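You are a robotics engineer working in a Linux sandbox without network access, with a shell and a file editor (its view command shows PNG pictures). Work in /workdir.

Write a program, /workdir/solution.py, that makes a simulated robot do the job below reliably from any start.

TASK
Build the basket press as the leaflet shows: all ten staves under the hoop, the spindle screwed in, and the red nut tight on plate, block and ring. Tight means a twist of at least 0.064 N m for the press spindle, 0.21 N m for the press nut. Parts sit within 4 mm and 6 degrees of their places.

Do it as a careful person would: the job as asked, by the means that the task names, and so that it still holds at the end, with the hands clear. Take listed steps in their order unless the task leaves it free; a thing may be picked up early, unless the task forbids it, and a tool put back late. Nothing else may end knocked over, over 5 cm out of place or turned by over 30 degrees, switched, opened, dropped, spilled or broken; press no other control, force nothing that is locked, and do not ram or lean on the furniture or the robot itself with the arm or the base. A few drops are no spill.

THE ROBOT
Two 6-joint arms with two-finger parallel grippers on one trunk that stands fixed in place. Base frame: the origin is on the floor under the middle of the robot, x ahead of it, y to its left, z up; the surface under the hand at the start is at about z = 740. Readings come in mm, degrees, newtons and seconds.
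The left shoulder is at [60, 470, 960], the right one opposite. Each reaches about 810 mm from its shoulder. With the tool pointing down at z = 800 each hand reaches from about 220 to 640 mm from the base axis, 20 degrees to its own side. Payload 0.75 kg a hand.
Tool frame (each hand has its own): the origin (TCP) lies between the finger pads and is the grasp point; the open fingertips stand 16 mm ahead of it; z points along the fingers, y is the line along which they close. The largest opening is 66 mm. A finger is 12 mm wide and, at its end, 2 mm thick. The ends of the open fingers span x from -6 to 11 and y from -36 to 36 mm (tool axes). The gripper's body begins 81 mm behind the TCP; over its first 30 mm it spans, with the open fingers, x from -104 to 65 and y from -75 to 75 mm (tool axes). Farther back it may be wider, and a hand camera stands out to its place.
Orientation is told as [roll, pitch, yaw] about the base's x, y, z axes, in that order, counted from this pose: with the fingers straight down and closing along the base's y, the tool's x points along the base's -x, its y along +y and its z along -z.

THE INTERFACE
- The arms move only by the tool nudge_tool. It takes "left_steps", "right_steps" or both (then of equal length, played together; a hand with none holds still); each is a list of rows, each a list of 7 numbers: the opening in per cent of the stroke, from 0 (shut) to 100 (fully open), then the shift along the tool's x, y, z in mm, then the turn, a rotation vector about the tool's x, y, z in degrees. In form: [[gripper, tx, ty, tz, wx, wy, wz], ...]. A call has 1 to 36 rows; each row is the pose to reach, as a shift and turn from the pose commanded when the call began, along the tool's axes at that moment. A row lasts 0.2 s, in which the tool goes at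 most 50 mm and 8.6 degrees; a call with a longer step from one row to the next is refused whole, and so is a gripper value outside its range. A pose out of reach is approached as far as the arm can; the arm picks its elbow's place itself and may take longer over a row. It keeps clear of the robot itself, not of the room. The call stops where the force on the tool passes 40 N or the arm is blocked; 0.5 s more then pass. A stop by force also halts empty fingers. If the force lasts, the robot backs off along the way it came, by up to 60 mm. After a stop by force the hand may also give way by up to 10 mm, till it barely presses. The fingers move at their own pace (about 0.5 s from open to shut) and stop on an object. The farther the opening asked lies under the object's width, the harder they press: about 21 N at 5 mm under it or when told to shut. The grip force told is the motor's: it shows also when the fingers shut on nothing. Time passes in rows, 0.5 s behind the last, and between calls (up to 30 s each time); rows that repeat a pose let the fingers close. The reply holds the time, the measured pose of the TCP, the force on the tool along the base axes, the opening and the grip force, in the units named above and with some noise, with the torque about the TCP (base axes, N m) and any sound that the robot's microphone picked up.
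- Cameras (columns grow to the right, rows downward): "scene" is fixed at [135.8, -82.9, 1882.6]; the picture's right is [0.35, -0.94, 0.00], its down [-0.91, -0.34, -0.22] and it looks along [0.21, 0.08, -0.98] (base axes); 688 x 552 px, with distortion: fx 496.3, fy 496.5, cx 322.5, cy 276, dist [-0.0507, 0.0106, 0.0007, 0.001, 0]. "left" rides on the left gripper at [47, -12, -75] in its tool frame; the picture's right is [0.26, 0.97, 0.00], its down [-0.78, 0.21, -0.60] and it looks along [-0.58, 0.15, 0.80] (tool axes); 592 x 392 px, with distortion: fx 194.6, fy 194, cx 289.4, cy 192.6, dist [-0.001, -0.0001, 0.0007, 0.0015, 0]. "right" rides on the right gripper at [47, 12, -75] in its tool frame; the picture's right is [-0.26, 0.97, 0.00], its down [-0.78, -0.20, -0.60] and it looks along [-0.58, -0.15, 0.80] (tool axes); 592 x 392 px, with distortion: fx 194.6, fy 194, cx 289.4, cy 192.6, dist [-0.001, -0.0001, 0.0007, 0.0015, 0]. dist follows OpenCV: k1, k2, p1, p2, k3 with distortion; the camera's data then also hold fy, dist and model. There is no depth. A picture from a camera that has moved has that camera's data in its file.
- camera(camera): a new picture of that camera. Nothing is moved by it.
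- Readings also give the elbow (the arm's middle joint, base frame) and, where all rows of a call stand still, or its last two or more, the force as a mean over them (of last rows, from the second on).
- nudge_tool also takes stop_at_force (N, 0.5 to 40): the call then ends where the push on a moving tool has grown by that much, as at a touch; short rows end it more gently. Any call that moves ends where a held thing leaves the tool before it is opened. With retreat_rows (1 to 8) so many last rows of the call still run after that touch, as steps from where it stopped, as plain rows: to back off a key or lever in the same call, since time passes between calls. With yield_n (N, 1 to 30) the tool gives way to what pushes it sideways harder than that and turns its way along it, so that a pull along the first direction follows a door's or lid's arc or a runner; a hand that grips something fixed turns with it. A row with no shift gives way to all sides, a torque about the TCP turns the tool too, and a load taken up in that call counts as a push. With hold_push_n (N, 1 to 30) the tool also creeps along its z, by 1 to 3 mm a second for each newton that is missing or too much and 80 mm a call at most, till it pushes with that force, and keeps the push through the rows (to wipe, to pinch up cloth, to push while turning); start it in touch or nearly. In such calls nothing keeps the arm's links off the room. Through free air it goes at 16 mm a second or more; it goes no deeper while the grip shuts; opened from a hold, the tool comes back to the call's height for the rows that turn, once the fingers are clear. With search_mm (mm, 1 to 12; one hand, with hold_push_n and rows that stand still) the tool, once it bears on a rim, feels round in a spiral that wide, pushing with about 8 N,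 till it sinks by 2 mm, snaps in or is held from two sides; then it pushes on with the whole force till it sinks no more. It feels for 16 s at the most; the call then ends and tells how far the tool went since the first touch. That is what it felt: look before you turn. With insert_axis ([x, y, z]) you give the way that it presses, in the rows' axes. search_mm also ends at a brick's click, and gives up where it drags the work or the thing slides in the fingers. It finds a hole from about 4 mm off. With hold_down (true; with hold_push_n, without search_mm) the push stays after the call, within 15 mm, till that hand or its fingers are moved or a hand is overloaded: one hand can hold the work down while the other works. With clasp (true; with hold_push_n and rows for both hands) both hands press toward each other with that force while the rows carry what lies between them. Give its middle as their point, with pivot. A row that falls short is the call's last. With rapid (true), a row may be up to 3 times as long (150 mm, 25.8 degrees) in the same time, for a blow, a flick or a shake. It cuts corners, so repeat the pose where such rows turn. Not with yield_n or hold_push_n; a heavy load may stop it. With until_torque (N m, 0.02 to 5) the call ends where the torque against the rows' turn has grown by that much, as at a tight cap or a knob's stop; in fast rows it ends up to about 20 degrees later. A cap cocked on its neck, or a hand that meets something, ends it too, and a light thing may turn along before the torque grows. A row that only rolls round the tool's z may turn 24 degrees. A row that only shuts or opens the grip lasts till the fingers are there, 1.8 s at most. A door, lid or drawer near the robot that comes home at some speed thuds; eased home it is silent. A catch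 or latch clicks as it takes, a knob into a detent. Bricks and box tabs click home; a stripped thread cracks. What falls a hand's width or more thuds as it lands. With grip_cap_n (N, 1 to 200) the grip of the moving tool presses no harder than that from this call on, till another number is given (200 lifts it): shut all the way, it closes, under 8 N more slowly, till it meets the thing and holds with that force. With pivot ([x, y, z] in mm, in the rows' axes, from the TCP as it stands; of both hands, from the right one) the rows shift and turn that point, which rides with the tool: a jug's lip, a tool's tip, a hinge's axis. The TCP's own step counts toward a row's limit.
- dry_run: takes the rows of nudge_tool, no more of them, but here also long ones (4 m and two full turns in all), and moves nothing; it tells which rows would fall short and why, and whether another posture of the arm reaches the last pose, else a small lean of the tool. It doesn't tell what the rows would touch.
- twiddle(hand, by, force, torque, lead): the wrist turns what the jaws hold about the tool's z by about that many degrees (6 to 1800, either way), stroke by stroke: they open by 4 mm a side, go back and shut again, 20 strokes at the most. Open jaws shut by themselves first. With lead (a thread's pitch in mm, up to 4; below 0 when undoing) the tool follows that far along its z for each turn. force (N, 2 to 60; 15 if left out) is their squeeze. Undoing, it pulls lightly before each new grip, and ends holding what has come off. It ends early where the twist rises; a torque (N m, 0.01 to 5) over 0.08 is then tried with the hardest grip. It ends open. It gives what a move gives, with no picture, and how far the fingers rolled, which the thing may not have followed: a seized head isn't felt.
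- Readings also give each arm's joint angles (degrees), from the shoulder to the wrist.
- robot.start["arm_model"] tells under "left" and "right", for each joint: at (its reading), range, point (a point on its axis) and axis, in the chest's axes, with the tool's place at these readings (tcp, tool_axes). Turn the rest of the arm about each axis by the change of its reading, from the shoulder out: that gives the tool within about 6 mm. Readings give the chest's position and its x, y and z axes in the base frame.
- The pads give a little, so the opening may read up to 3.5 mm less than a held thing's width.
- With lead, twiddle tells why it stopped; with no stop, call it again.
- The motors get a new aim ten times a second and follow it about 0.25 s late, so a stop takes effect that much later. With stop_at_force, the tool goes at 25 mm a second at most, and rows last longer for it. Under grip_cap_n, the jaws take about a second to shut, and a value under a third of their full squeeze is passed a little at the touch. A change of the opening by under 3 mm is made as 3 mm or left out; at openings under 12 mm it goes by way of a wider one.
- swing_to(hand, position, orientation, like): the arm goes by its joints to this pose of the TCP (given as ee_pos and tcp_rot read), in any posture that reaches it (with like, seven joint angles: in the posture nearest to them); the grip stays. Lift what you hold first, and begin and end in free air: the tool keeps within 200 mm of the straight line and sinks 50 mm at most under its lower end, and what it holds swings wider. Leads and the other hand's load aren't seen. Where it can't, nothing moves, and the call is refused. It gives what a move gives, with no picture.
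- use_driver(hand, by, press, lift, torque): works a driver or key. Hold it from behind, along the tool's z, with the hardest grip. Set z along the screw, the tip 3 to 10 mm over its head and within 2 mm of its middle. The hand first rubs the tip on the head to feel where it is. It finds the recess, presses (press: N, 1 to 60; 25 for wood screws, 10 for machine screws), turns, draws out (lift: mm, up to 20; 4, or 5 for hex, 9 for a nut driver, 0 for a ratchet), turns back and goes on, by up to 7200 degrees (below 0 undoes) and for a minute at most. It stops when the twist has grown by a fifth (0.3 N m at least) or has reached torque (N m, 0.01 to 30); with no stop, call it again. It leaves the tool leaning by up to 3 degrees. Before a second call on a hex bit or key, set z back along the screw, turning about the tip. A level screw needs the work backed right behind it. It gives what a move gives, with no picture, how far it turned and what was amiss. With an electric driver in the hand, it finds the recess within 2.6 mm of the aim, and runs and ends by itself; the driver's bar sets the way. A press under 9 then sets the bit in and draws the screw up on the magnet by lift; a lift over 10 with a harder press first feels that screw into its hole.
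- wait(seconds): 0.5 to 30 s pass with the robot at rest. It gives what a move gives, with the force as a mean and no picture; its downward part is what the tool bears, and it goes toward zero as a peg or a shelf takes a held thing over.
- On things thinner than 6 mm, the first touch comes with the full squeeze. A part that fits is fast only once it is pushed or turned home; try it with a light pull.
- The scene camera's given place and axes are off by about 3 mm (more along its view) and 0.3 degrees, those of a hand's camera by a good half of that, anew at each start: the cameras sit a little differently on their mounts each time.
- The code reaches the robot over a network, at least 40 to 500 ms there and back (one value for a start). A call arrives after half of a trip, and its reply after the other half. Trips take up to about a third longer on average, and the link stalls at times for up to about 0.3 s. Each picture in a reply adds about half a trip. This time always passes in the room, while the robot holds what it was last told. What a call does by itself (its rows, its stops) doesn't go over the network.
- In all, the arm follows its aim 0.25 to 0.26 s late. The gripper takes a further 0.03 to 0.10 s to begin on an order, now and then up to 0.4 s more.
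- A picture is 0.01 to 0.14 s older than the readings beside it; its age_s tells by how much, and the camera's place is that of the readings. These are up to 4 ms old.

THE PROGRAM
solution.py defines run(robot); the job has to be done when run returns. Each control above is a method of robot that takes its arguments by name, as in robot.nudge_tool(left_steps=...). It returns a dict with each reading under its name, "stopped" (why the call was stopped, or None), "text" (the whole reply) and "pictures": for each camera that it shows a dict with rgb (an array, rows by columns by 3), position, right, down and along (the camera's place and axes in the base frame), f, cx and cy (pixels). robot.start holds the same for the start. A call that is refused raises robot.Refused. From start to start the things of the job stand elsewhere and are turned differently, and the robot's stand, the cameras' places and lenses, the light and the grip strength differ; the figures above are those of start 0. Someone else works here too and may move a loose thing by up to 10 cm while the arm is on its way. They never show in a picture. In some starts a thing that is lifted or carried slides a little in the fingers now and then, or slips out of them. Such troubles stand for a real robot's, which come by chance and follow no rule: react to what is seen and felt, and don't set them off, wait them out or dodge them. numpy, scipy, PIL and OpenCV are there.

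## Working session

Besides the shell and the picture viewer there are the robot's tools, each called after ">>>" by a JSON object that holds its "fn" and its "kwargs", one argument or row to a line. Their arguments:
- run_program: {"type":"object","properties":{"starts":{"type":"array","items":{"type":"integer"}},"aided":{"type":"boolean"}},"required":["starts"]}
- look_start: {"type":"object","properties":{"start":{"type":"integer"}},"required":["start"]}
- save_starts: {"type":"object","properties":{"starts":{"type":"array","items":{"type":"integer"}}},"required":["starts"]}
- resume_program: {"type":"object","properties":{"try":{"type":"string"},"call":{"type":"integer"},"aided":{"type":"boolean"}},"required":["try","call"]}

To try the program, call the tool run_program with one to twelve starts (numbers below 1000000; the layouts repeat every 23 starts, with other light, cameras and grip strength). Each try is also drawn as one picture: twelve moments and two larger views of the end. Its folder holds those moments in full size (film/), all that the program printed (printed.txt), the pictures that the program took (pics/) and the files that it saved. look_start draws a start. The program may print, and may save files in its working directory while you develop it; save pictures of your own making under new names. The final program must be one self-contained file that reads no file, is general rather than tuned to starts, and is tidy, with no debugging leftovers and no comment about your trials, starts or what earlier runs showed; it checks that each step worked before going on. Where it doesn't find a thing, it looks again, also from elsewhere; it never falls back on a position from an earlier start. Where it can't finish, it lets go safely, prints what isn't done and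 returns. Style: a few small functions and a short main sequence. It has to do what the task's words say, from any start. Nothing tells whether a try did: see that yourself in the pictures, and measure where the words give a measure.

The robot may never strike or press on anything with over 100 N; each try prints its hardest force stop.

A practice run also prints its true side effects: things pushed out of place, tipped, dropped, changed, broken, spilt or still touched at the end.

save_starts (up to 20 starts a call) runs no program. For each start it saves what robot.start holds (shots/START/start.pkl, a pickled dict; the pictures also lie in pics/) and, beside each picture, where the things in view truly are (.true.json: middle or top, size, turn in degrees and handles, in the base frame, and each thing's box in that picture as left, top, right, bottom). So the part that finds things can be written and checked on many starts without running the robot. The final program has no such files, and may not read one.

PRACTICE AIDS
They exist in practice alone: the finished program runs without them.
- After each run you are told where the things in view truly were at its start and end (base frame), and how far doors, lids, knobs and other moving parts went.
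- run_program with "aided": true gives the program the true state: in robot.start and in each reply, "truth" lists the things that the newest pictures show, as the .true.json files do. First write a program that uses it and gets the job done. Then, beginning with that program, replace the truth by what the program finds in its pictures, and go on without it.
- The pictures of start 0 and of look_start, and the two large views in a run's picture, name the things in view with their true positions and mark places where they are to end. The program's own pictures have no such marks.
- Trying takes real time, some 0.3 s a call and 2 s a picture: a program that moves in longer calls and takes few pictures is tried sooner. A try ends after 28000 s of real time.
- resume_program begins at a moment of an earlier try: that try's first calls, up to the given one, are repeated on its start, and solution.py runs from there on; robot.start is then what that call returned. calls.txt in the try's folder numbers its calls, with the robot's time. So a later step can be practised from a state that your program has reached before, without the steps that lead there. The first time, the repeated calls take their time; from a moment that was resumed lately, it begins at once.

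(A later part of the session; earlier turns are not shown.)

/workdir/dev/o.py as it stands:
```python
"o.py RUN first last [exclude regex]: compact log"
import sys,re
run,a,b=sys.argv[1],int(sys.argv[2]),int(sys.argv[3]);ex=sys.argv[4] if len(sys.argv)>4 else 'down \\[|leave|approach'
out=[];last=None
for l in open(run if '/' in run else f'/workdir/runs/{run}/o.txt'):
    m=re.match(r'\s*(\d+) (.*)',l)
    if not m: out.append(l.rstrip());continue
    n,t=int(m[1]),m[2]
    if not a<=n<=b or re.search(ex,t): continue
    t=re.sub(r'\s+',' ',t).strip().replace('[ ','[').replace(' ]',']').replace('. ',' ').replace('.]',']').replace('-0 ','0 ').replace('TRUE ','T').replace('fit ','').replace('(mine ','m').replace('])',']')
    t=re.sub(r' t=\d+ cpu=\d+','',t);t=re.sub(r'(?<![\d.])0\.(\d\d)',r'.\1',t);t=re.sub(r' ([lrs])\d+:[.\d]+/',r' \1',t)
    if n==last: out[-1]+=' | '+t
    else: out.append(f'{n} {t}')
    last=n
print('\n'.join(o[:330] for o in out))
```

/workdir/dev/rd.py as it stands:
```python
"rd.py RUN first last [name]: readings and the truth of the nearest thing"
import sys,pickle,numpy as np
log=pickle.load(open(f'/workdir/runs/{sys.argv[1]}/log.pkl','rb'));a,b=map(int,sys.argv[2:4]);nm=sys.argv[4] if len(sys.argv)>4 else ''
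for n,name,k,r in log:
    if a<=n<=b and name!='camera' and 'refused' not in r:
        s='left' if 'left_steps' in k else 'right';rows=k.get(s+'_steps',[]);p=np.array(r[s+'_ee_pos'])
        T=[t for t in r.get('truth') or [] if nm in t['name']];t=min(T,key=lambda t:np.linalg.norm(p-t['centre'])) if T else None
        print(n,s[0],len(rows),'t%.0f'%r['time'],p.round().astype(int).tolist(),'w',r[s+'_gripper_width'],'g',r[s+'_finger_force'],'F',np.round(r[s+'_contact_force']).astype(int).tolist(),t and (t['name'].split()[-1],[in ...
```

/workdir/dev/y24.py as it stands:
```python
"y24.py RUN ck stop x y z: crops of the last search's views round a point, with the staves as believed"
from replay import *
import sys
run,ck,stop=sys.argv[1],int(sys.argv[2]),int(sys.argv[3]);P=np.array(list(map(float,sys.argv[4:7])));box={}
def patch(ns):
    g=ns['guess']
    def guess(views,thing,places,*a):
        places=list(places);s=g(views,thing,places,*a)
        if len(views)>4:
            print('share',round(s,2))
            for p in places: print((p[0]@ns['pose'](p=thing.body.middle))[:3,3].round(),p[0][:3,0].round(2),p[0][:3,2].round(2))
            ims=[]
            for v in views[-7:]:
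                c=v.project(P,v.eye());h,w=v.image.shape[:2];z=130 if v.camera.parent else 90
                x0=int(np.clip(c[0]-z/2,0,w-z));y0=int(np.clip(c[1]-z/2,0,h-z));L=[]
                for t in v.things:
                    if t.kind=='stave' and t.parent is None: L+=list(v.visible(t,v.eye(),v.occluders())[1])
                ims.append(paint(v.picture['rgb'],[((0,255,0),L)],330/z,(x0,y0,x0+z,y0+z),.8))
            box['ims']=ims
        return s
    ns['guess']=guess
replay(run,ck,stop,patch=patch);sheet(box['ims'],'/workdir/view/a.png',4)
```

View /workdir/view/a.png

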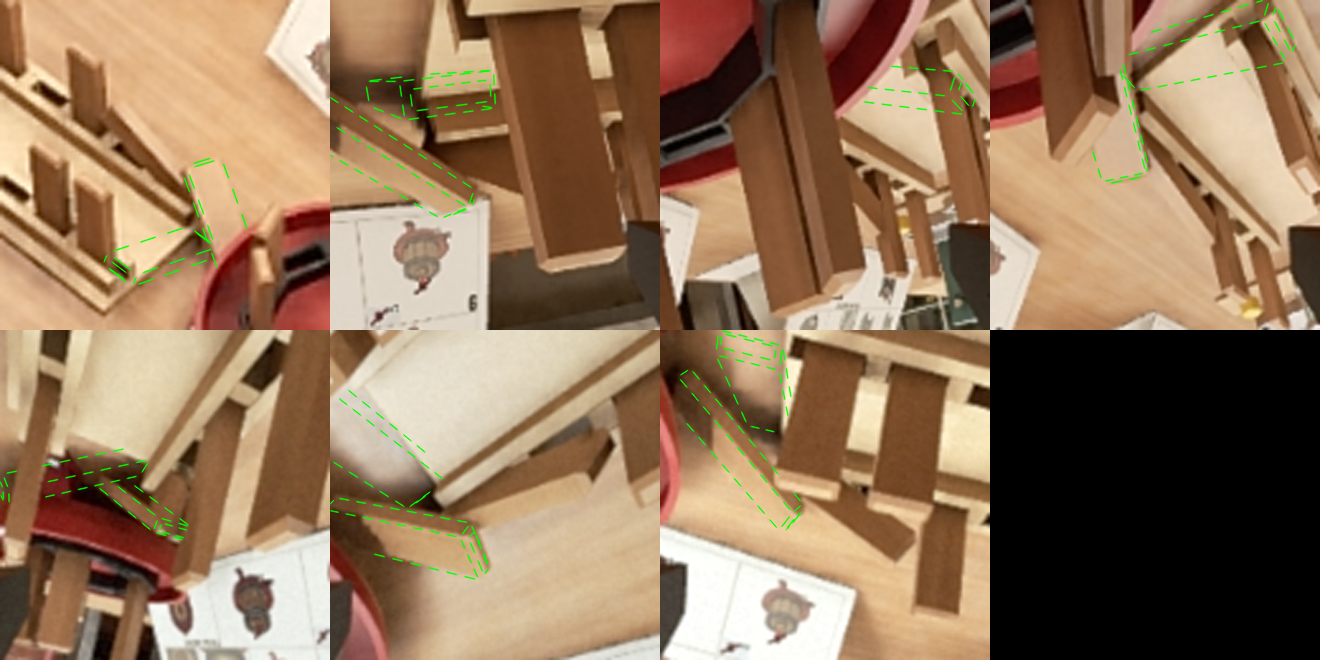

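```bash
cd /workdir; python3 dev/o.py 050_start104 646 910 | cut -c1-300 | grep -vE "^[0-9]+ base 1[0-9] [^|]*$" | cut -c1-260 | head -48
```

```text
646 guess stave .28* .56* .24 .48 .31 .36 .31 | searched .56 None [513.6 163.2 744.6] [0 -1 0] T[564 118 759] yaw -64 tilt 84 m[-50.4 45.2 -14.4] | POCKET 9 | POCKET 8 | POCKET 7 | POCKET 6 | TROUBLE neither hand can bring the stave to its place
663 guess stave .26* .21 .74* | searched .74 None [569.9 208.6 780.8] [1 0 0] T[560 211 782] yaw -15 tilt 90 m[9.9 -2.4 -1.2] | POCKET 9 | POCKET 8 | POCKET 7 | POCKET 5 | plan stave L2/w10/t70/z94/d0 to [486.8 201 749.4]
666 base 18 .65* .59 l486 | stave 1 .78* l68
668 base 18 .67* .67 l477 | stave 1 .89* l86
673 gripped 8.8 miss [0.5 -0.2 0.2] [-0.5 0.1 -0.2]
676 stave 1 .80* l69 | in hand [1.6 -0.4 -2.9 -4 0.9 -1.9] T[558 212 825] yaw -4 tilt 90 m[9.9 -2.5 1.4]
682 base 18 .71* .72 l105 r434 | stave 1 .91* l65 | stave 1 .62* r58 | shown [4.9 -0.2 -2.6 -4.2 0.2 -1.4] T[364 -1 884] yaw 56 tilt 1 m[12.9 0 -2.6]
686 base 17 .69* .67 l301 | rack 1 .04* .07 .15* l63 | stave 1 .93* l70
692 rack 1 .54* .71* l105 r297 | stave 1 .92* l69 | stave 1 .80* r56 | align [19.9 -2.9 2.2 0.3 0.5 -2.7] T[475 200 825] yaw 88 tilt 0 m[10.7 1 -0.9]
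698 rack 1 .81* l88 r316 | stave 1 .91* l65 | stave 1 .59* r56 | align [0.5 0.1 -1.8 -0.7 -0.2 1.5] T[477 220 822] yaw 90 tilt 1 m[12.9 -1.5 -2]
711 rack 1 .78* l168 r320 | stave 1 .91* l65 | stave 1 .69* r40 | height -0.2 owed 11.2 T[477 221 800] yaw 91 tilt 0 m[13 -1.4 -1.4]
716 rack 1 .78* l23 r320 | guess stave .76* .76 | placed [-0.3 0 0 0.1 -0.2 -0.5] T[477 221 800] yaw 91 tilt 0 m[12.3 -1.9 -1.2] | plan stave L5/w10/t40/z105/d5 to seat
721 rack 2 .75* l239
723 rack 2 .74* l298
727 gripped 8.8 miss [-0.3 0.3 0.5] [-0.2 -0.3 0.4]
731 stave 1 .86* l72 | in hand [-0.6 -0.2 -0.8 -0.4 -0.2 0.3] T[474 222 862] yaw 92 tilt 2 m[11.9 -3.1 -1.8]
733 base 9 .85* l428 | stave 1 .66* .88* l71
738 base 9 .84* l526 r283 | stave 1 .89* l58 | stave 1 .83* r43 | align [1 -0.9 -2 -0.4 -0.5 0.2] T[487 -16 854] yaw 90 tilt 0 m[9 -0.4 -0.6]
745 wiggled [0.4 -1.6 1.1 -0.3 0 -0.1] [-4.9 3.7 -0.4] T[487 -16 834] yaw 90 tilt 2 m[8.2 -0.3 -0.5]
747 base 9 .85* l444 r273 | stave 1 .81* l43 | stave 1 .71* r30 | height 0.9 owed 0.0 T[487 -16 834] yaw 90 tilt 2 m[8.7 -0.3 -0.7]
751 base 9 .83* l526 r288 | guess stave .83* .84 | placed [-0.1 0 0 0.1 -0.2 -0.1] T[487 -15 832] yaw 90 tilt 0 m[9.4 -0.5 0.4] | POCKET 6 | TROUBLE neither hand can bring the stave to its place
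757 stave 1 .61* .52 l39 | POCKET 9 | POCKET 8 | POCKET 7 | POCKET 5 | POCKET 6 | TROUBLE neither hand can bring the stave to its place
760 stave 1 .54* .54 .49 l44
778 guess stave .26* .30 .34* .37 .33 .32 .31 .30 .31 .38 .41* .31 | searched .41 None [551.4 363.3 787.4] [1 0 0.2] T[564 118 759] yaw -64 tilt 84 m[-12.6 245.3 28.4]
795 guess stave .24* .31* .33 .25 .22 .34 .36 .23 .16 | searched .31 rack [485.9 176.3 798.5] [0 -0.1 1] T[564 118 759] yaw -64 tilt 84 m[-78.1 58.3 39.5] | POCKET 9 | POCKET 8 | POCKET 7 | POCKET 5 | POCKET 6 | TROUBLE neither hand can bring the stave to its 
813 guess stave .23* .34* .42* .21 .38 .19 .21 .50* .19 .21 | searched .50 None [478.6 182.2 744.9] [0 -1 0] T[564 118 759] yaw -64 tilt 84 m[-85.4 64.2 -14.1]
831 guess stave .21* .29* .45* .58* .28 .32 .50 .25 | searched .58 None [574.9 114 758.4] [1 0 -0.1] T[564 118 759] yaw -64 tilt 84 m[10.9 -4 -0.6] | POCKET 9 | POCKET 8 | POCKET 7 | POCKET 5 | POCKET 6 | TROUBLE neither hand can bring the stave to its place
833 stave 1 .42* .45 .44 l57
852 guess stave .32* .32 .24 .30 .26 .24 .21 | searched .32 None [572.2 110.6 788.5] [-1 0 -0] T[564 118 759] yaw -64 tilt 84 m[8.2 -7.4 29.5]
868 guess stave .36* .28 .30 .57* .32 .23 | searched .57 None [576 114.7 757.9] [1 0 -0.1] T[564 118 759] yaw -64 tilt 84 m[12 -3.3 -1.1] | POCKET 9 | POCKET 8 | POCKET 7 | POCKET 5 | POCKET 6 | TROUBLE neither hand can bring the stave to its place
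870 stave 1 .44* .48 .47 l57
889 guess stave .41* .45 .29 .36 .18 .22 .12 | searched .41 None [568.7 121.3 753.9] [1 0 -0] T[564 118 759] yaw -64 tilt 84 m[4.7 3.3 -5.1]
907 guess stave .49* .35 .32 .25 .34 .44 | searched .49 None [578 111.5 754] [1 0 0] T[564 118 759] yaw -64 tilt 84 m[14 -6.5 -5] | POCKET 9 | POCKET 8 | POCKET 7 | POCKET 5 | POCKET 6 | TROUBLE neither hand can bring the stave to its place | END
```

```bash
cd /workdir; cat src/g_handle.py src/g_shove.py
```

```text
# ---------------------------------------------------------------- picking and placing

RIM = circle_points(12, 0, 6)
OFFER = Seat(None, flat(380, 0, 840), {radians(a): 0 for a in (-90, -75, 75, 90)}, 0, (0,))      # held out in the air
OFFSETS = np.array([(0, 0), (0, 0), (1.5, 0), (-.8, 1.3), (-.8, -1.3)])


def shows(views, things):
    """How many pieces of the things' edges lie in these pictures."""
    return sum(len(view.edgelets(things)[0]) for view in views) if things else 0


def sight(cell, eyes, anchor, without=None):
    """New pictures, fitted to the anchor and its parts, and to all else if little of that shows.

    Returns them and the share of the edges found.
    """
    views, loose = [cell.view(eye) for eye in eyes], [eye.link for eye in eyes]
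    kit = [t for t in cell.kit(anchor) if t is not without] if anchor else []
    others, count = [t for t in cell.landmarks() if t not in kit and t is not without], shows(views, kit)
    if count < 60 + 40 * (kit[:1] != [cell.the('base')]) and shows(views, others) > 30:
        refit(views, others, loose)
    if not kit or anchor.kind == 'base' and count < 25:
        return views, 1
    return views, refit(views, kit, loose + [anchor] * (anchor.kind != 'base'))


def watch(cell, arm, eyes, anchor=None):
    """Finds out anew how the held part lies in the fingers and over the anchor."""
    thing, (views, share) = arm.held, sight(cell, eyes, anchor)
    if share < SEEN:
        raise Trouble(f'the place for the {thing.kind} is not where it was')
    shiny = thing.kind == 'spindle'               # the near camera cannot tell the distance of shiny steel
    first, second = (views[1:], []) if shiny else (views[:1], views[1:])
    thing.loosen(.3 * shiny)
    if first and refit(first, [thing], [thing]) < SEEN and shows(first, [thing]) >= 25 * shiny:
        hanging = inv(thing.pivot) @ thing.local()
        swings = [thing.pivot @ pose(rot(1, radians(a))) @ hanging for a in (0, 20, -20, 40, -40)]
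        if guess(first, thing, [(T, np.multiply(IN_HAND, 7), arm.link, thing.pivot) for T in swings]) < SEEN - .1:
            raise Trouble(f'the {thing.kind} has shifted in the fingers')
    if second:
        thing.loosen(1)
        refit(second, [thing], [])


def turned(A, B):
    return norm(rotvec(A[:3, :3].T @ B[:3, :3]))


def reach_for(cell, arm, thing, tool, opening):
    """Sets the open fingers at the pose tool in the thing's frame, looking on the way that it is still there."""
    if not cell.other(arm).held:
        park(cell, cell.other(arm))
    leave(cell, arm)
    arm.grip(opening)
    back, space = approach(cell, arm, thing.pose() @ tool, 45), Space(cell, arm)
    postures = {length: arm.link.solve(shifted(thing.pose() @ tool, length * back)) for length in range(8, 45, 4)}
    back *= next((length for length, q in postures.items() if q is not None and space.gap(q, opening) > 6.5), 45)
    for look in range(3):
        if sight(cell, [arm], thing.parent if isinstance(thing.parent, Thing) else thing)[1] < SEEN:
            raise Trouble(f'the {thing.kind} is not where it was')
        if not look or turned(arm.link.pose(), thing.pose() @ tool) > radians(2.5) and look < 2:
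            arm.line(shifted(thing.pose() @ tool, back))
        else:
            break
    for share in (1, .5, 0):
        arm.settle(np.zeros(3), (thing.pose() @ tool)[:3, 3] + share * back, 1.3 if share else .8)


def close_on(arm, grip, name):
    arm.grip(0)
    if abs(arm.width - grip.width + 1) > 3.5:
        raise Trouble(f'the fingers missed the {name}')


def pick(cell, arm, grip, thing, tool):
    """Takes the thing from where it stands, or from the other hand, with the tool at that pose in its frame."""
    other, support, doubt = cell.other(arm), thing.parent, 1 if thing.upright() else 3
    reach_for(cell, arm, thing, tool, grip.spread)
    miss = inv(arm.link.pose()) @ thing.pose() @ tool
    close_on(arm, grip, thing.kind)
    say('  gripped', arm.width, 'miss', miss[:3, 3], np.degrees(rotvec(miss[:3, :3])))  #dbg
    squared = twist([miss[0, 3], 0, miss[2, 3], 0, rotvec(miss[:3, :3])[1], 0])
    thing.put(squared @ inv(grip.tool), np.multiply(IN_HAND, doubt), arm.link, pose(p=(3, 0, 8)))
    arm.held, thing.grip = thing, grip
    if other.held:
        other.held = None
        other.grip(grip.spread + 10)
        park(cell, other)
    elif support and support.kind != 'base':
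        support.loosen(.3)
    arm.settle(np.zeros(3), arm.link.pose()[:3, 3] + (thing.depth + 10) * UP, 3)
    thing.depth = 0
    leave(cell, arm)
    refit([cell.view(arm)], [thing], [thing])
    say('  in hand', err(thing.local() @ grip.tool, np.eye(4)), truth(cell, thing))  #dbg


def align(cell, arm, seat, angle, offset, eyes):
    """Brings the held part square over the seat, its foot a little above the mouth."""
    thing = arm.held
    swivels = thing.kind == 'spindle'             # a touch at its foot turns it in the fingers
    for look in range(5):
        if not look or turned(thing.pose(), seat.pose(0, angle)) > radians(2) and look < 3:
            arm.line(seat.pose(seat.mouth + 7 + 6 * swivels, angle) @ inv(thing.local()))
        watch(cell, arm, eyes, seat.parent)
        if swivels and seat.sweep and turned(thing.local(), inv(thing.grip.tool)) > radians(8):
            raise Trouble('the spindle has turned in the fingers')
        goal = tf(seat.pose(seat.mouth + 5), (*offset, 0))
        miss = norm((goal - thing.pose()[:3, 3]) * [1, 1, .3])
        say('  align', err(thing.pose(), seat.pose(seat.mouth + 5, angle)), truth(cell, thing))  #dbg
        arm.settle(thing.local()[:3, 3], goal)
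        if miss < 2.5 and (look > 1 or turned(thing.pose(), seat.pose(0, angle)) < radians(2)):
            return


def descend(arm, goal, mouth):
    """Lowers the held part's foot to the goal, or till it bears on something. Returns the way asked for in vain."""
    foot, owed, sunk = arm.held.local()[:3, 3], 0., 0.
    at = tf(arm.link.pose(), foot)
    while owed < (9 if sunk < 2 else 20) and at[2] > goal[2] + .5 and arm.force[2] < 20:
        across = (goal - at)[:2] * (at[2] > mouth + 1 + min(owed, 2))
        step = min(at[2] - goal[2] + 1, 1 if norm(across) > 1.2 else 5 if at[2] > mouth - 12 else 12)
        arm.slide(at, np.r_[across, -step])
        before, at = at, tf(arm.link.pose(), foot)
        sunk = before[2] - at[2]
        owed = max(owed * (sunk < max(.6 * step, 2)) + step - sunk, 0)
        say('  down', at - goal, '%.1f' % owed, arm.force)  #dbg
    return owed


def wiggle(arm, seat, angle, drop):
    """Rocks a part that sticks on its way in. Returns the way asked for in vain, downward."""
    thing, height = arm.held, seat.height(arm.held)
    aim = max(height - 10, drop - 2)
    poses = [seat.pose(aim, angle + radians(a)) for a in (0, 1.5, 3, 1, -1, -3, -1, 1, 2, 0, 0)]
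    if thing.kind == 'hoop' and height > seat.mouth - 4:      # circling catches the staves that lean outward
        poses = [shifted(poses[0], by) for by in circle_points(4, 0, 16)] + poses[-2:]
    arm.trace([T @ inv(thing.local()) for T in poses])
    say('  wiggled', err(arm.held.pose(), seat.pose(0, angle)), arm.force, truth(arm.cell, thing))  #dbg
    return max(seat.height(thing) - aim, 0)


def push_in(cell, arm, seat, angle, drop, offset, eyes):
    """Works the held part down for as long as it goes. Returns whether it is far enough in to be let go."""
    thing = arm.held
    for _ in range(8):
        owed = descend(arm, tf(seat.pose(drop), (*offset, -2 * (drop == 0))), seat.pose(seat.mouth)[2, 3])
        height = seat.height(thing)
        if height > drop + 4:
            owed = wiggle(arm, seat, angle, drop)
        if not drop + 4 < seat.height(thing) < height - 5:
            break
    arm.link.loosen(3)
    watch(cell, arm, eyes, seat.parent)
    height = seat.height(thing)
    say('  height %.1f owed %.1f' % (height, owed), truth(cell, thing))  #dbg
    arm.shift(.7 * owed * UP)
    return height < max(drop + 3.5, min(seat.mouth - (5.5 if any(offset) else 8), drop + 25))


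def start_thread(cell, arm, seat, angle, drop, offset, eyes):
    """Turns the held part into its thread. Returns whether it then holds against a pull."""
    hand = inv(arm.held.local())
    with suppress(Trouble):                       # a thread may take with a jolt that stops the arm
        descend(arm, tf(seat.pose(drop), (*offset, -2)), seat.pose(seat.mouth)[2, 3])
    arm.trace([seat.pose(-5, angle + seat.sweep * share / 4) @ hand for share in (1, 2, 3, *range(4, -5, -1))])
    at, asked = arm.link.pose()[:3, 3], 0
    for pull in (22, 12):
        arm.slide(at, pull * UP)
        asked, risen = asked + pull, arm.link.pose()[2, 3] - at[2]
        say('  pulled', arm.link.pose()[:3, 3] - at, arm.force, truth(arm.cell, arm.held))  #dbg
        if risen > 12:
            break
        if arm.force[2] < -7:
            arm.shift(.7 * (risen - asked) * UP)
            return True
    return False


def lower(cell, arm, seat, angle, drop, eyes):
    """Lets the held part down into the seat, trying beside the first place if it won't go in."""
    thing = arm.held
    for offset in OFFSETS * (2 if thing.kind == 'hoop' else 1):
        align(cell, arm, seat, angle, offset, eyes)
        if (start_thread if seat.sweep else push_in)(cell, arm, seat, angle, drop, offset, eyes):
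            return
        arm.slide(thing.pose()[:3, 3], max(seat.mouth + 7 - seat.height(thing), 0) * UP)
        thing.loosen(1)
    raise Trouble(f'the {thing.kind} does not go into its place')


def confirm(cell, thing, seat, angle, eyes):
    """Makes sure in new pictures that the thing is down on the seat."""
    there, play = seat.local @ flat(0, 0, 0, angle), IN_SEAT[thing.kind] if seat.parent else ON_TABLE
    sigma = np.add(play, (0, 0, 0, 1.5 * (thing.kind == 'stave'), 0, 10 * (thing.kind == 'nut')))
    thing.put(there, sigma, seat.parent)
    views = sight(cell, eyes, seat.parent, thing)[0]
    share = guess(views, thing, [(there, sigma + (0, 0, z, 0, 0, 0), seat.parent) for z in (0, 6)], 1)
    share = share if share > SEEN else refit(views, [thing], [thing])
    say('  placed', err(thing.pose(), seat.pose(0, angle)), truth(cell, thing))  #dbg
    if share < SEEN or not seat.under(thing):
        raise Trouble(f'the {thing.kind} is not in its place')
    thing.put(shifted(thing.local(), (there - thing.local())[2, 3] * UP), play, seat.parent)


def best_end(cell, arm, seat, tool=None):
    """The best way to bring the held part to the seat, as it lies in the fingers now or with the tool as given."""
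    grip = arm.held.grip._replace(tool=inv(arm.held.local()) if tool is None else tool)
    return roomiest(Space(cell, arm, loaded=False), grip, rated(arm, gives(seat, grip)), np.inf)


def show(cell, arm):
    """Holds the part out in the open for the other hand's camera, which sees how it leans."""
    end = best_end(cell, arm, OFFER._replace(angles=evenly(24)))
    if end.poses:
        travel(cell, arm, arm.link.solve(end.poses[0]))
        arm.held.loosen(2)
        watch(cell, arm, [arm] + post(cell, cell.other(arm), [arm.held]))
        say('  shown', err(arm.held.local() @ arm.held.grip.tool, np.eye(4)), truth(cell, arm.held))  #dbg
        park(cell, cell.other(arm))


def place(cell, arm, seat, planned=None):
    """Puts the held part on the seat, lets go, and checks that it stands there."""
    thing, other, eyes = arm.held, cell.other(arm), [arm]
    planned = best_end(cell, arm, seat).choice or planned
    if planned is None:
        raise Trouble(f'no room to put the {thing.kind} down')
    angle, drop = planned

    def tool(height, turn=0.):
        return seat.pose(height, angle - turn) @ inv(thing.local())

    approach(cell, arm, tool(seat.mouth + HOVER), 12)
    views = sight(cell, eyes, seat.parent)[0]
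    if refit(views, [thing], [thing] * (thing.kind != 'spindle')) < SEEN - .1 and thing.kind == 'spindle':
        raise Trouble('the spindle has shifted in the fingers')
    if thing.kind != 'stave' or not views[0].in_sight(tf(seat.pose(seat.mouth), RIM), views[0].eye(), []).all():
        arm.line(tool(seat.mouth + HOVER))
        stages = (drop, 0), (drop, -seat.sweep), (drop, seat.sweep), (drop + 50, seat.sweep)
        postures = [arm.link.solve(tool(*stage)) for stage in stages]
        eyes += post(cell, other, [thing, seat.parent or thing], [arm.q] + [q for q in postures if q is not None])
    lower(cell, arm, seat, angle, drop, eyes)
    if thing.kind == 'hoop':
        arm.settle(thing.local()[:3, 3], seat.pose(seat.height(thing))[:3, 3])
    arm.grip(thing.grip.spread)
    arm.held, thing.depth = None, seat.mouth
    thing.put(seat.local @ flat(0, 0, 0, angle - seat.sweep), IN_SEAT[thing.kind], seat.parent)
    leave(cell, arm)
    for neighbour in cell.fitted:
        neighbour.loosen(1 if thing.kind == 'hoop' else .3)
    confirm(cell, thing, seat, angle - seat.sweep, eyes)
# ---------------------------------------------------------------- pushing a fallen part into the open

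RUN_UP = 16.                      # how far behind the part the fingertips are set down


def shoves(cell, thing):
    """Pushes that bring a lying part nearer and into the open: their gain, starting point and shift."""
    solids = [(t.body, inv(t.pose())) for t in cell.standing() if t is not thing]
    solids += [(body, inv(T)) for body, T in [STAND, *cell.fences]]
    cloud, axis = tf(thing.pose(), thing.body.cloud), tf(thing.pose(), np.linspace(0, thing.body.high * UP, 4))
    middle, along = np.r_[thing.middle()[:2], cloud[:, 2].min() + 3.5], heading(thing.pose()[:, 2])

    def room(points, limit):
        return min(body.distance(tf(back, points), limit) for body, back in solids)

    def worth(points):
        reach = min(norm((points.mean(0) - shoulder)[:2]) for shoulder in SHOULDER.values())
        return np.mean([room(point[None], 100) for point in points]) - .4 * max(reach - 400, 0)

    floor = min(room(cloud + 2 * UP, 2) - 2.5, -1)
    for side, skew in product(evenly(4), radians(range(-25, 26, 5))):
        normal, way = rot(2, along + side)[:, 0], rot(2, along + side + skew)[:, 0]
        behind = ((middle - cloud) @ normal).max()
        start = middle - behind * normal + min(behind, 14) * (normal - way) - RUN_UP * way
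        for length in range(10, 181, 10):
            if room(cloud + length * way + 2 * UP, 2) < floor:
                break
            if length % 30 == 0:
                yield worth(axis + length * way) - worth(axis) - length * abs(skew) / 8, start, (length + RUN_UP) * way


def plan_shove(cell, thing):
    """The arm, and the tool poses through which its shut fingers push the part; None if that is of no use."""
    spaces = [[Space(cell, arm, other_at_rest(cell, arm), without) for without in ([], [thing])] for arm in cell.arms]
    attitudes = sorted(product(range(-40, 41, 20), range(0, 51, 10), range(-90, 91, 30)), key=norm)
    for gain, start, by in sorted((s for s in shoves(cell, thing) if s[0] > 5), key=lambda s: -s[0]):
        for (turn, tilt, roll), (before, during) in product(attitudes, spaces):
            arm = before.arm
            R = leaning(heading(start + by / 2 - SHOULDER[arm.side]) + radians(turn), radians(tilt), radians(roll))
            tool = pose(R, start - R @ (np.mean(PAD), 0, TIP) + abs(R[2, 0]) * np.ptp(PAD) / 2 * UP)
            poses = [shifted(tool, step) for step in line_points(0 * by, by, 15)]
            if max(strain(ik(arm.side, T)) for T in (tool, poses[-1])) < 20 and all(
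                    (q := arm.link.solve(T)) is not None and (before if T is poses[0] else during).gap(q, 0, 2) > 1.5
                    for T in poses) and before.way_out(tool, 0, 45) is not None:
                return arm, poses


def shove(cell, thing, seat):
    """Pushes a lying part to a better place, and finds it there. Returns whether there was a way to."""
    plan = None if thing.lost_at is not None or thing.upright() else plan_shove(cell, thing)
    if plan:
        (arm, poses), cell.work = plan, Work(thing, seat)
        by = poses[-1][:3, 3] - poses[0][:3, 3]
        say('shove', arm.side, thing.middle(), poses[0][:3, 3], poses[0][:3, 2], by, now(cell))  #dbg
        reach_for(cell, arm, thing, inv(thing.pose()) @ poses[0], 0)
        offset = arm.link.pose()[:3, 3] - poses[0][:3, 3]
        arm.trace([shifted(T, offset - 2 * UP) for T in poses[1:]])
        say('  shoved', arm.link.pose()[:3, 3] - poses[-1][:3, 3], arm.force)  #dbg
        T = shifted(thing.pose(), by - RUN_UP / 2 * unit(by))
        thing.put(T, np.multiply(ON_TABLE, 2), None, pose(p=tf(T, thing.body.middle)))
        recover(cell)
    return bool(plan)
```

```bash
cd /workdir/dev; export OMP_NUM_THREADS=1 OPENBLAS_NUM_THREADS=1; python3 rd.py 050_start104 589 606 2>&1 | cut -c1-220 | head -30; python3 y24.py 050_start104 795 832 574 115 760 2>&1 | tail -3 | cut -c1-150
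```

```text
589 r 36 t1464 [277, -389, 1085] w 66.0 g 0.1 F [3, 0, 1] ('spindle', [447, -354, 819], -94, 0) 
590 r 1 t1465 [272, -399, 1089] w 66.0 g 0.0 F [2, 1, 0] ('spindle', [447, -354, 819], -94, 0) 
591 l 3 t1466 [494, -38, 894] w 37.7 g 0.1 F [2, -2, -1] ('stave', [527, -70, 832], 162, 0) 
592 l 36 t1475 [585, 171, 900] w 37.7 g 0.0 F [-3, 1, 0] ('stave', [556, 182, 785], -88, 61) 
593 l 2 t1476 [578, 175, 843] w 37.7 g 0.1 F [-4, 2, 0] ('stave', [556, 182, 785], -88, 61) 
595 l 3 t1478 [573, 164, 819] w 37.7 g 0.0 F [7, -3, -2] ('stave', [556, 182, 785], -88, 61) 
597 l 3 t1481 [572, 164, 820] w 37.7 g 0.1 F [1, 0, -2] ('stave', [556, 182, 785], -88, 61) 
598 l 5 t1483 [572, 158, 814] w 37.7 g 0.0 F [2, 0, 0] ('stave', [556, 182, 785], -88, 61) 
599 l 2 t1484 [572, 158, 812] w 37.7 g 0.2 F [-3, 2, 2] ('stave', [556, 182, 785], -88, 61) 
600 l 6 t1486 [569, 150, 802] w 37.7 g 0.1 F [0, -1, 1] ('stave', [556, 182, 785], -87, 61) 
601 l 3 t1487 [570, 151, 802] w 37.7 g 0.0 F [-2, 0, 3] ('stave', [556, 182, 785], -85, 61) 
602 l 3 t1488 [570, 151, 802] w 37.7 g 0.5 F [0, -2, 5] ('stave', [556, 182, 785], -85, 61) 
603 l 3 t1490 [577, 164, 799] w 0.0 g 25.6 F [1, -1, 1] ('stave', [557, 203, 782], -27, 90) 
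604 l 3 t1492 [575, 164, 795] w 9.9 g 0.0 F [2, -1, 2] ('stave', [556, 209, 784], -162, 85) 
605 l 3 t1493 [596, 192, 798] w 9.9 g 0.1 F [-7, 2, 1] ('stave', [560, 211, 782], -15, 90) 
606 l 36 t1501 [313, 376, 1088] w 9.9 g 0.1 F [2, -1, 1] ('gauge', [468, 470, 790], -90, 0) 
[688. 259. 745.] [-1. -0. -0.] [-0.  1. -0.]
Trouble with the other five staves: neither hand can bring the stave to its place.
DIVERGED at 832 nudge_tool camera
```

View /workdir/view/a.png

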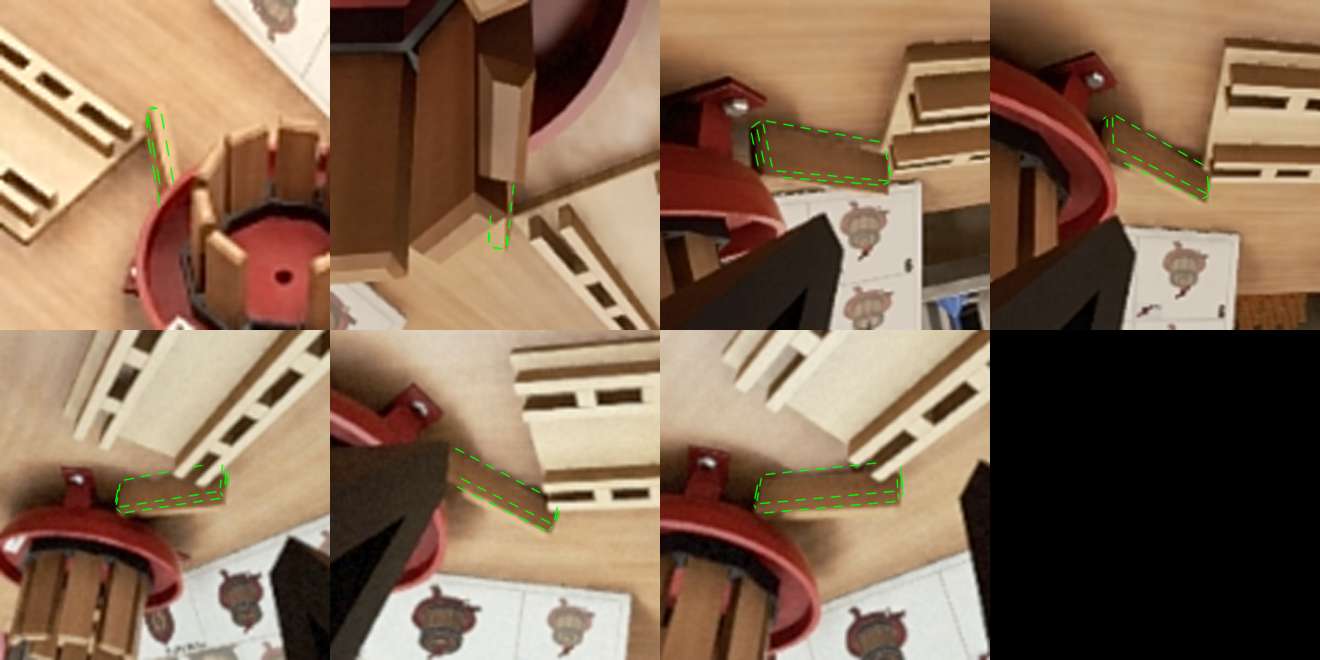

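```bash
cd /workdir; cat src/e_plan.py; cat dev/y14.py | head -20
```

```text
# ---------------------------------------------------------------- free space

ROOMY = 18.                       # the least gap kept while swinging
REST = {side: ik(side, pose(leaning(0, 0), (270, y, 1090))) for side, y in (('left', 400), ('right', -400))}


def other_at_rest(cell, arm):
    return [REST[cell.other(arm).side]]


def joint_path(stops):
    """Even steps through these joint readings, none of which takes the hand much over 30 mm."""
    reached = np.cumsum([0, *norm(np.diff(stops, axis=0) * [650, 650, 500, 260, 300, 230], axis=1) + 1e-6])
    at = np.linspace(0, reached[-1], int(reached[-1] / 30) + 2)[1:]
    return np.array([np.interp(at, reached, angles) for angles in np.transpose(stops)]).T


class Space:
    """What one arm has to keep clear of: things, fences, and the other arm as it stands or in the postures given."""

    def __init__(self, cell, arm, postures=None, without=(), loaded=True):
        self.arm, other = arm, cell.other(arm)
        solids = [(t.body, t.pose(), 0) for t in cell.things if t is not arm.held and t not in without]
        solids += [(b, T, 0) for b, T in [STAND, *cell.fences]]
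        for q in [other.q] if postures is None else postures:
            solids += [(b, T, 12) for b, T in arm_bodies(other.side, q, other.opening, other.link.pose(q))]
        self.solids = [(b, inv(T), tf(T, b.cloud), pad) for b, T, pad in solids]
        self.centres = np.array([tf(T, b.middle) for b, T, _ in solids])
        self.radii = np.array([b.radius + pad for b, _, pad in solids])
        self.load = [(arm.held.body, arm.held.local())] if arm.held and loaded else []

    def gap(self, q, opening, gap=ROOMY):
        """The least gap at these joint readings, up to the one given."""
        tool = self.arm.link.pose(q)
        for body, T in arm_bodies(self.arm.side, q, opening, tool) + [(b, tool @ T) for b, T in self.load]:
            cloud, back = tf(T, body.cloud), inv(T)
            gap = min(gap, cloud[:, 2].min() - TABLE)
            for i in np.flatnonzero(norm(self.centres - tf(T, body.middle), axis=1) < self.radii + body.radius + gap):
                other, to_other, points, pad = self.solids[i]
                limit = gap + pad
                gap = min(other.distance(tf(to_other, cloud), limit), body.distance(tf(back, points), limit)) - pad
        return gap

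    def way_out(self, T, opening, shortest=36):
        """The straight shift that takes the hand from T into the open with most room to spare, or None."""
        q = self.arm.link.solve(T)
        if q is None:
            return None
        floor, home = min(self.gap(q, opening) - .7, 4), heading(SHOULDER[self.arm.side] - T[:3, 3])
        ways = [UP, -T[:3, 2]] + [rot(2, home + radians(a)) @ rot(1, radians(t)) @ UP
                                  for t, a in product((25, 55, 80), (0, 50, -50, 100, -100, 180))]
        best, least = None, np.inf
        for k, way in enumerate(ways):
            cost = 60. * (k > 1)
            for length in (6, 12, 24, 36, 50, 65, 80, 100, 120, 145):
                q = self.arm.link.solve(shifted(T, length * way))
                gap = -np.inf if q is None else self.gap(q, opening)
                cost += (ROOMY - gap) ** 2 + 10
                if gap < floor or cost > least:
                    break
                total = cost + 20 * (ROOMY - gap) ** 2
                if gap > 9 and length >= shortest and total < least:
                    best, least = length * way, total
        return best

    def crowding(self, path, floor, limit):
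        """What a path costs for its length and for gaps that don't grow from floor at its ends up to 40 mm."""
        cost = len(path) / 4
        for i, q in enumerate(path):
            need = min(floor + 4 * min(i, len(path) - 1 - i), 40)
            gap = self.gap(q, self.arm.width, need)
            cost += (need - gap) ** 2 / max(gap, 1)
            if gap < min(floor, 4) or cost > limit:
                return np.inf
        return cost

    def righted(self, q):
        """The readings with the wrist turned so that the load hangs upright, as far as the wrist allows."""
        T = self.arm.link.pose(q) @ pose(p=(0, 0, -HAND_LENGTH))
        axis = np.cross((T @ self.load[0][1])[:3, 2], UP)
        for share in (1, .7, .4):
            R = Rotation.from_rotvec(share * axis).as_matrix() @ T[:3, :3]
            level = self.arm.link.solve(pose(R, T[:3, 3] + HAND_LENGTH * R[:, 2]))
            if level is not None and abs(level - q).max() < 1.2:
                return level
        return q

    def swing(self, a, b):
        """Joint readings that lead through free air from a to b, or None. An upright load is kept so."""
        upright = self.load and all((self.arm.link.pose(q) @ self.load[0][1])[2, 2] > .95 for q in (a, b))
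        floor = min(self.gap(q, self.arm.width) for q in (a, b)) - 1.5
        raised, rest = np.array([0, -1., 0, 0, 0, 0]), REST[self.arm.side]
        best, least = None, np.inf
        for via, (i, j) in product(([], [rest]), sorted(product((0, .15, .35), repeat=2), key=sum)):
            path = joint_path([a, a + i * raised, *via, b + j * raised, b])
            if upright:
                path = joint_path([a, *map(self.righted, path[2:-2:3]), b])
            cost = self.crowding(path, floor, least)
            best, least = (path, cost) if cost < least else (best, least)
            if least < len(path) / 4 + 2:
                break
        return best

    def lead_out(self, q):
        """Joint readings that go straight on from q, far out into the open."""
        T = self.arm.link.pose(q)
        out = self.way_out(T, self.arm.width, 80)
        stops = [] if out is None else [self.arm.link.solve(shifted(T, share * out)) for share in (.5, 1)]
        return [q] + [stop for stop in stops if stop is not None]

    def route(self, a, b):
        """As swing, but with straight stretches at both ends if there is no other way."""
        if (path := self.swing(a, b)) is not None:
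            return path
        first, last = self.lead_out(a), self.lead_out(b)
        path = self.swing(first[-1], last[-1])
        return None if path is None else joint_path([*first, *path, *last[::-1]])


# ---------------------------------------------------------------- grips

Grip = namedtuple('Grip', 'tool width spread cost')


def pinch(azimuth, tilt, low, level, y=0.):
    """Tool pose whose finger ends reach down to low and lie squarely on the part's axis at the height level."""
    slope, rise, R = np.tan(abs(tilt)) + 1e-6, level - low, leaning(azimuth, tilt)
    behind, ahead = min(rise * slope, 14), np.clip(min(rise / slope, 14 / cos(tilt) - rise * slope), 0, 14)
    forward = np.copysign(1, tilt) * np.array([cos(azimuth), sin(azimuth), 0])
    return pose(R, (0, y, low) - forward * (ahead - behind) / 2 - R @ (PAD[int(tilt >= 0)], 0, TIP))


def family(width, spread, low, level, cost=0., azimuth=0, y=0., tilts=range(-60, 81, 10)):
    """Grips that differ in tilt; a positive tilt keeps the camera under the fingers, where it sees the part."""
    return [Grip(pinch(radians(azimuth), radians(t), low, level, y), width, spread,
                 cost + ((t - 20) / 25) ** 2 + 2 * (t < 0)) for t in tilts]


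def lying(width, spread, thickness, places, roll=0):
    """Grips from above on a long part that lies on its side, at these places along it."""
    low = max(thickness - 20, 3)
    return [Grip(flat(0, 0, z, radians(roll)) @ pose(rot(1, -pi / 2), (thickness / 2, 0, 0))
                 @ pinch(azimuth, radians(lean) * -cos(azimuth), low, (low + thickness) / 2), width, spread,
                 k + azimuth + ((lean - 20) / 15) ** 2)
            for (k, z), azimuth, lean in product(enumerate(places), (0, pi), range(0, 51, 10))]


GRIPS = {
    'stave': [g for low, level, cost in ((78, 89, 0), (86, 93, 1), (90, 95, 3))
              for g in family(10, 20, low, level, cost) + family(28, 36, low, level, cost + 1, 90)]
    + [g for azimuth in (72, 108) for g in family(29.5, 38, 82, 90, 20, azimuth, tilts=range(40, 81, 10))],
    'hoop': [g for y in (60.3, -60.3) for g in family(16, 26, 3, 15, y=y)],
    'spindle': family(13.4, 30, 118, 132, tilts=range(0, 81, 10)),
    'plate': family(41.6, 56, 62, 75) + family(41.6, 56, 73, 81, 1),
    'block': family(52, OPEN, 5, 13),
    'ring': family(36, 50, 3, 7),
    'nut': [g for a in range(-40, 41, 20) for g in family(30, 44, 5, 14, (a / 40) ** 2, a, tilts=range(-20, 71, 10))],
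}
PASSING_GRIPS = family(13.4, 30, 58, 68, -6, tilts=(70, 80))      # these leave the spindle's top to the other hand
FALLEN_GRIPS = {
    'stave': lying(10, 24, 28, (88, 72, 55)) + [g for s in (42, 35) for g in lying(28, s, 10, (88, 72, 55), 90)],
    'spindle': lying(13.4, 30, 13.4, (128, 100, 63)),
}


def evenly(count):
    """Angles round the circle, each at no cost."""
    return {2 * pi * i / count: 0 for i in range(count)}


def symmetries(kind):
    """The turns after which a part looks as before."""
    turns = [flat(0, 0, 0, angle) for angle in evenly(2 if kind in ('stave', 'nut') else 24)]
    return turns + [T @ pose(rot(0, pi), (0, 0, 100)) for T in turns if kind == 'stave']


# ---------------------------------------------------------------- choosing hand and grip

class Seat(namedtuple('Seat', 'parent local angles mouth drops sweep', defaults=[0])):
    """A place for a part, at local on parent or on the table, that takes it at any of the angles (at their cost).

    The part meets it from the height mouth on, may be let go at one of the heights drops,
    and, if it is to be screwed, is turned back by sweep and then on as far the other way.
    """

    def pose(self, height=0., angle=0.):
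        return (self.parent.pose() if self.parent else np.eye(4)) @ self.local @ flat(0, 0, height, angle)

    def height(self, thing):
        return (inv(self.pose()) @ thing.pose())[2, 3]

    def under(self, thing):
        """Whether the thing is down on this seat."""
        return norm((inv(self.pose()) @ thing.pose())[:3, 3] * (.6, .6, 1)) < 4.5 and thing.upright()


End = namedtuple('End', 'cost choice poses')
Plan = namedtuple('Plan', 'cost arm grip take give')
CLEAR_RAY = rot(1, radians(-13)) @ UP      # where a hand camera looks past its fingers
HOVER = 14.                       # how high over the mouth a part arrives


def strain(q):
    """How awkward a posture is: elbow or wrist nearly straight, a joint near its stop, or the forearm twisted."""
    if q is None or (q < JOINT_LOW).any() or (q > JOINT_HIGH).any():
        return np.inf
    near = np.maximum(radians(20) - np.minimum(q - JOINT_LOW, JOINT_HIGH - q), 0)
    return (near ** 3).sum() / radians(8) ** 3 + (q[3] / radians(70)) ** 2


def cramp(gap):
    return np.inf if gap < 1.2 else (max(0, 7 - gap) / 2) ** 2


def takes(things, grip):
    for thing in things:
        T = thing.pose()
        for turn in symmetries(thing.kind):
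            tool = T @ turn @ grip.tool
            if tool[2, 2] < .1:
                yield End(0, (thing, turn @ grip.tool), [tool, shifted(tool, (thing.depth + 8) * UP)])


def gives(seat, grip):
    T = seat.pose()
    for (angle, cost), drop in product(seat.angles.items(), seat.drops):
        swept = [(drop, angle - share * seat.sweep) for share in (-1, -.5, .5, 1) if seat.sweep]
        poses = [T @ flat(0, 0, *stage) @ grip.tool for stage in [(drop, angle), (seat.mouth + HOVER, angle), *swept]]
        yield End(cost + (drop - seat.drops[0]) / 5, (angle, drop), poses)


def rated(arm, ends):
    """The ends within reach, with their strain added, the easiest first."""
    bias = inv(arm.link.pose(REST[arm.side])) @ fk(arm.side, REST[arm.side])
    ends = [e._replace(cost=e.cost + max(strain(ik(arm.side, T @ bias)) for T in e.poses)) for e in ends]
    return sorted((e for e in ends if e.cost < np.inf), key=lambda e: e.cost)


def roomiest(space, grip, ends, limit):
    """Of rated ends the best once the gaps count too; its cost is infinite if none stays under limit."""
    best = End(np.inf, None, [])
    for end in ends:
        if end.cost >= min(limit, best.cost):
            break
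        postures = [space.arm.link.solve(T) for T in end.poses]
        if all(q is not None for q in postures):
            cost = end.cost + cramp(min(space.gap(q, grip.spread) for q in postures))
            if cost < min(limit, best.cost) and space.way_out(end.poses[0], grip.spread) is not None:
                best = end._replace(cost=cost)
    return best


def choose(cell, things, seat, grips, arms):
    """The best plan to take one of the things and put it on the seat. Either may be left out."""
    free, options = [End(0, None, [])], []
    for arm, grip in product(arms, grips):
        giving = rated(arm, gives(seat, grip)) if seat else free
        taking = giving and (rated(arm, takes(things, grip)) if things else free)
        if taking:
            options.append(Plan(grip.cost + taking[0].cost + giving[0].cost, arm, grip, taking, giving))
    best, spaces = Plan(60., None, None, None, None), {}
    for arm in arms:
        parked = other_at_rest(cell, arm)
        spaces[arm] = Space(cell, arm, None if cell.other(arm).held else parked), Space(cell, arm, parked, things)
    for bound, arm, grip, taking, giving in sorted(options, key=lambda plan: plan.cost):
        if bound >= best.cost:
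            break
        room = best.cost - grip.cost
        give = roomiest(spaces[arm][1], grip, giving, room - taking[0].cost) if seat else free[0]
        take = roomiest(spaces[arm][0], grip, taking, room - give.cost) if things else free[0]
        if take.cost + give.cost < room:
            best = Plan(grip.cost + take.cost + give.cost, arm, grip, take, give)
    return best


def viewpoints(space, target, distances, rolls=(0,)):
    """Easy postures in the open from which the arm's camera looks at the target."""
    arm = space.arm
    for turn, tilt, distance, roll in product(range(-45, 46, 15), (15, 35, 55, 70), distances, rolls):
        R = leaning(heading(target - SHOULDER[arm.side]) + radians(turn), radians(tilt), radians(roll))
        q = arm.link.solve(pose(R, target - R @ (distance * CLEAR_RAY + arm.mount[:3, 3])))
        if strain(q) < 6 and space.gap(q, OPEN, 30) > 29:
            yield q


def vantage(cell, arm, things, postures=None):
    """The posture in which the arm's camera sees most edges of the things, or None."""
    view = cell.view(arm, cell.robot.start['pictures'][arm.side])

    def seen(q):
        view.stances[arm.link] = q, OPEN
        return sum(np.sqrt(len(view.visible(thing, view.eye(), view.occluders())[0])) for thing in things)

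    return max(viewpoints(Space(cell, arm, postures), things[0].middle(), (200, 260, 340, 450)), key=seen, default=None)
from lib import *
import lib,sys
register()
def load(run,n):
    cell=pickle.load(open('/workdir/runs/%s/ck%04d.pkl'%(run,n),'rb'))
    for t in cell.things: t.body=BODIES[t.kind]
    cell.robot=types.SimpleNamespace(start={},time=0,truth=[])
    return cell
if __name__=='__main__':
  for n in (643,):
    cell=load('048_start84',n)
    for arm in cell.arms: arm.link.q=REST[arm.side].copy();arm.opening=arm.width=OPEN
    things=[t for t in cell.every('stave') if t not in cell.fitted];seat=pocket(cell,7)
    print([t.pose()[:3,3].round() for t in things])
    G=GRIPS['stave']
    for arm in cell.arms:
        p=choose(cell,things,None,G,[arm]);print(arm.side,'take',p.cost,p.arm and describe(p._replace(give=None)) if 0 else '')
        p=choose(cell,[],seat,G,[arm]);print(arm.side,'give',p.cost)
        for s in stopovers(cell,'stave'):
            g=[Ghost('stave',s.mouth,s.pose())]
```

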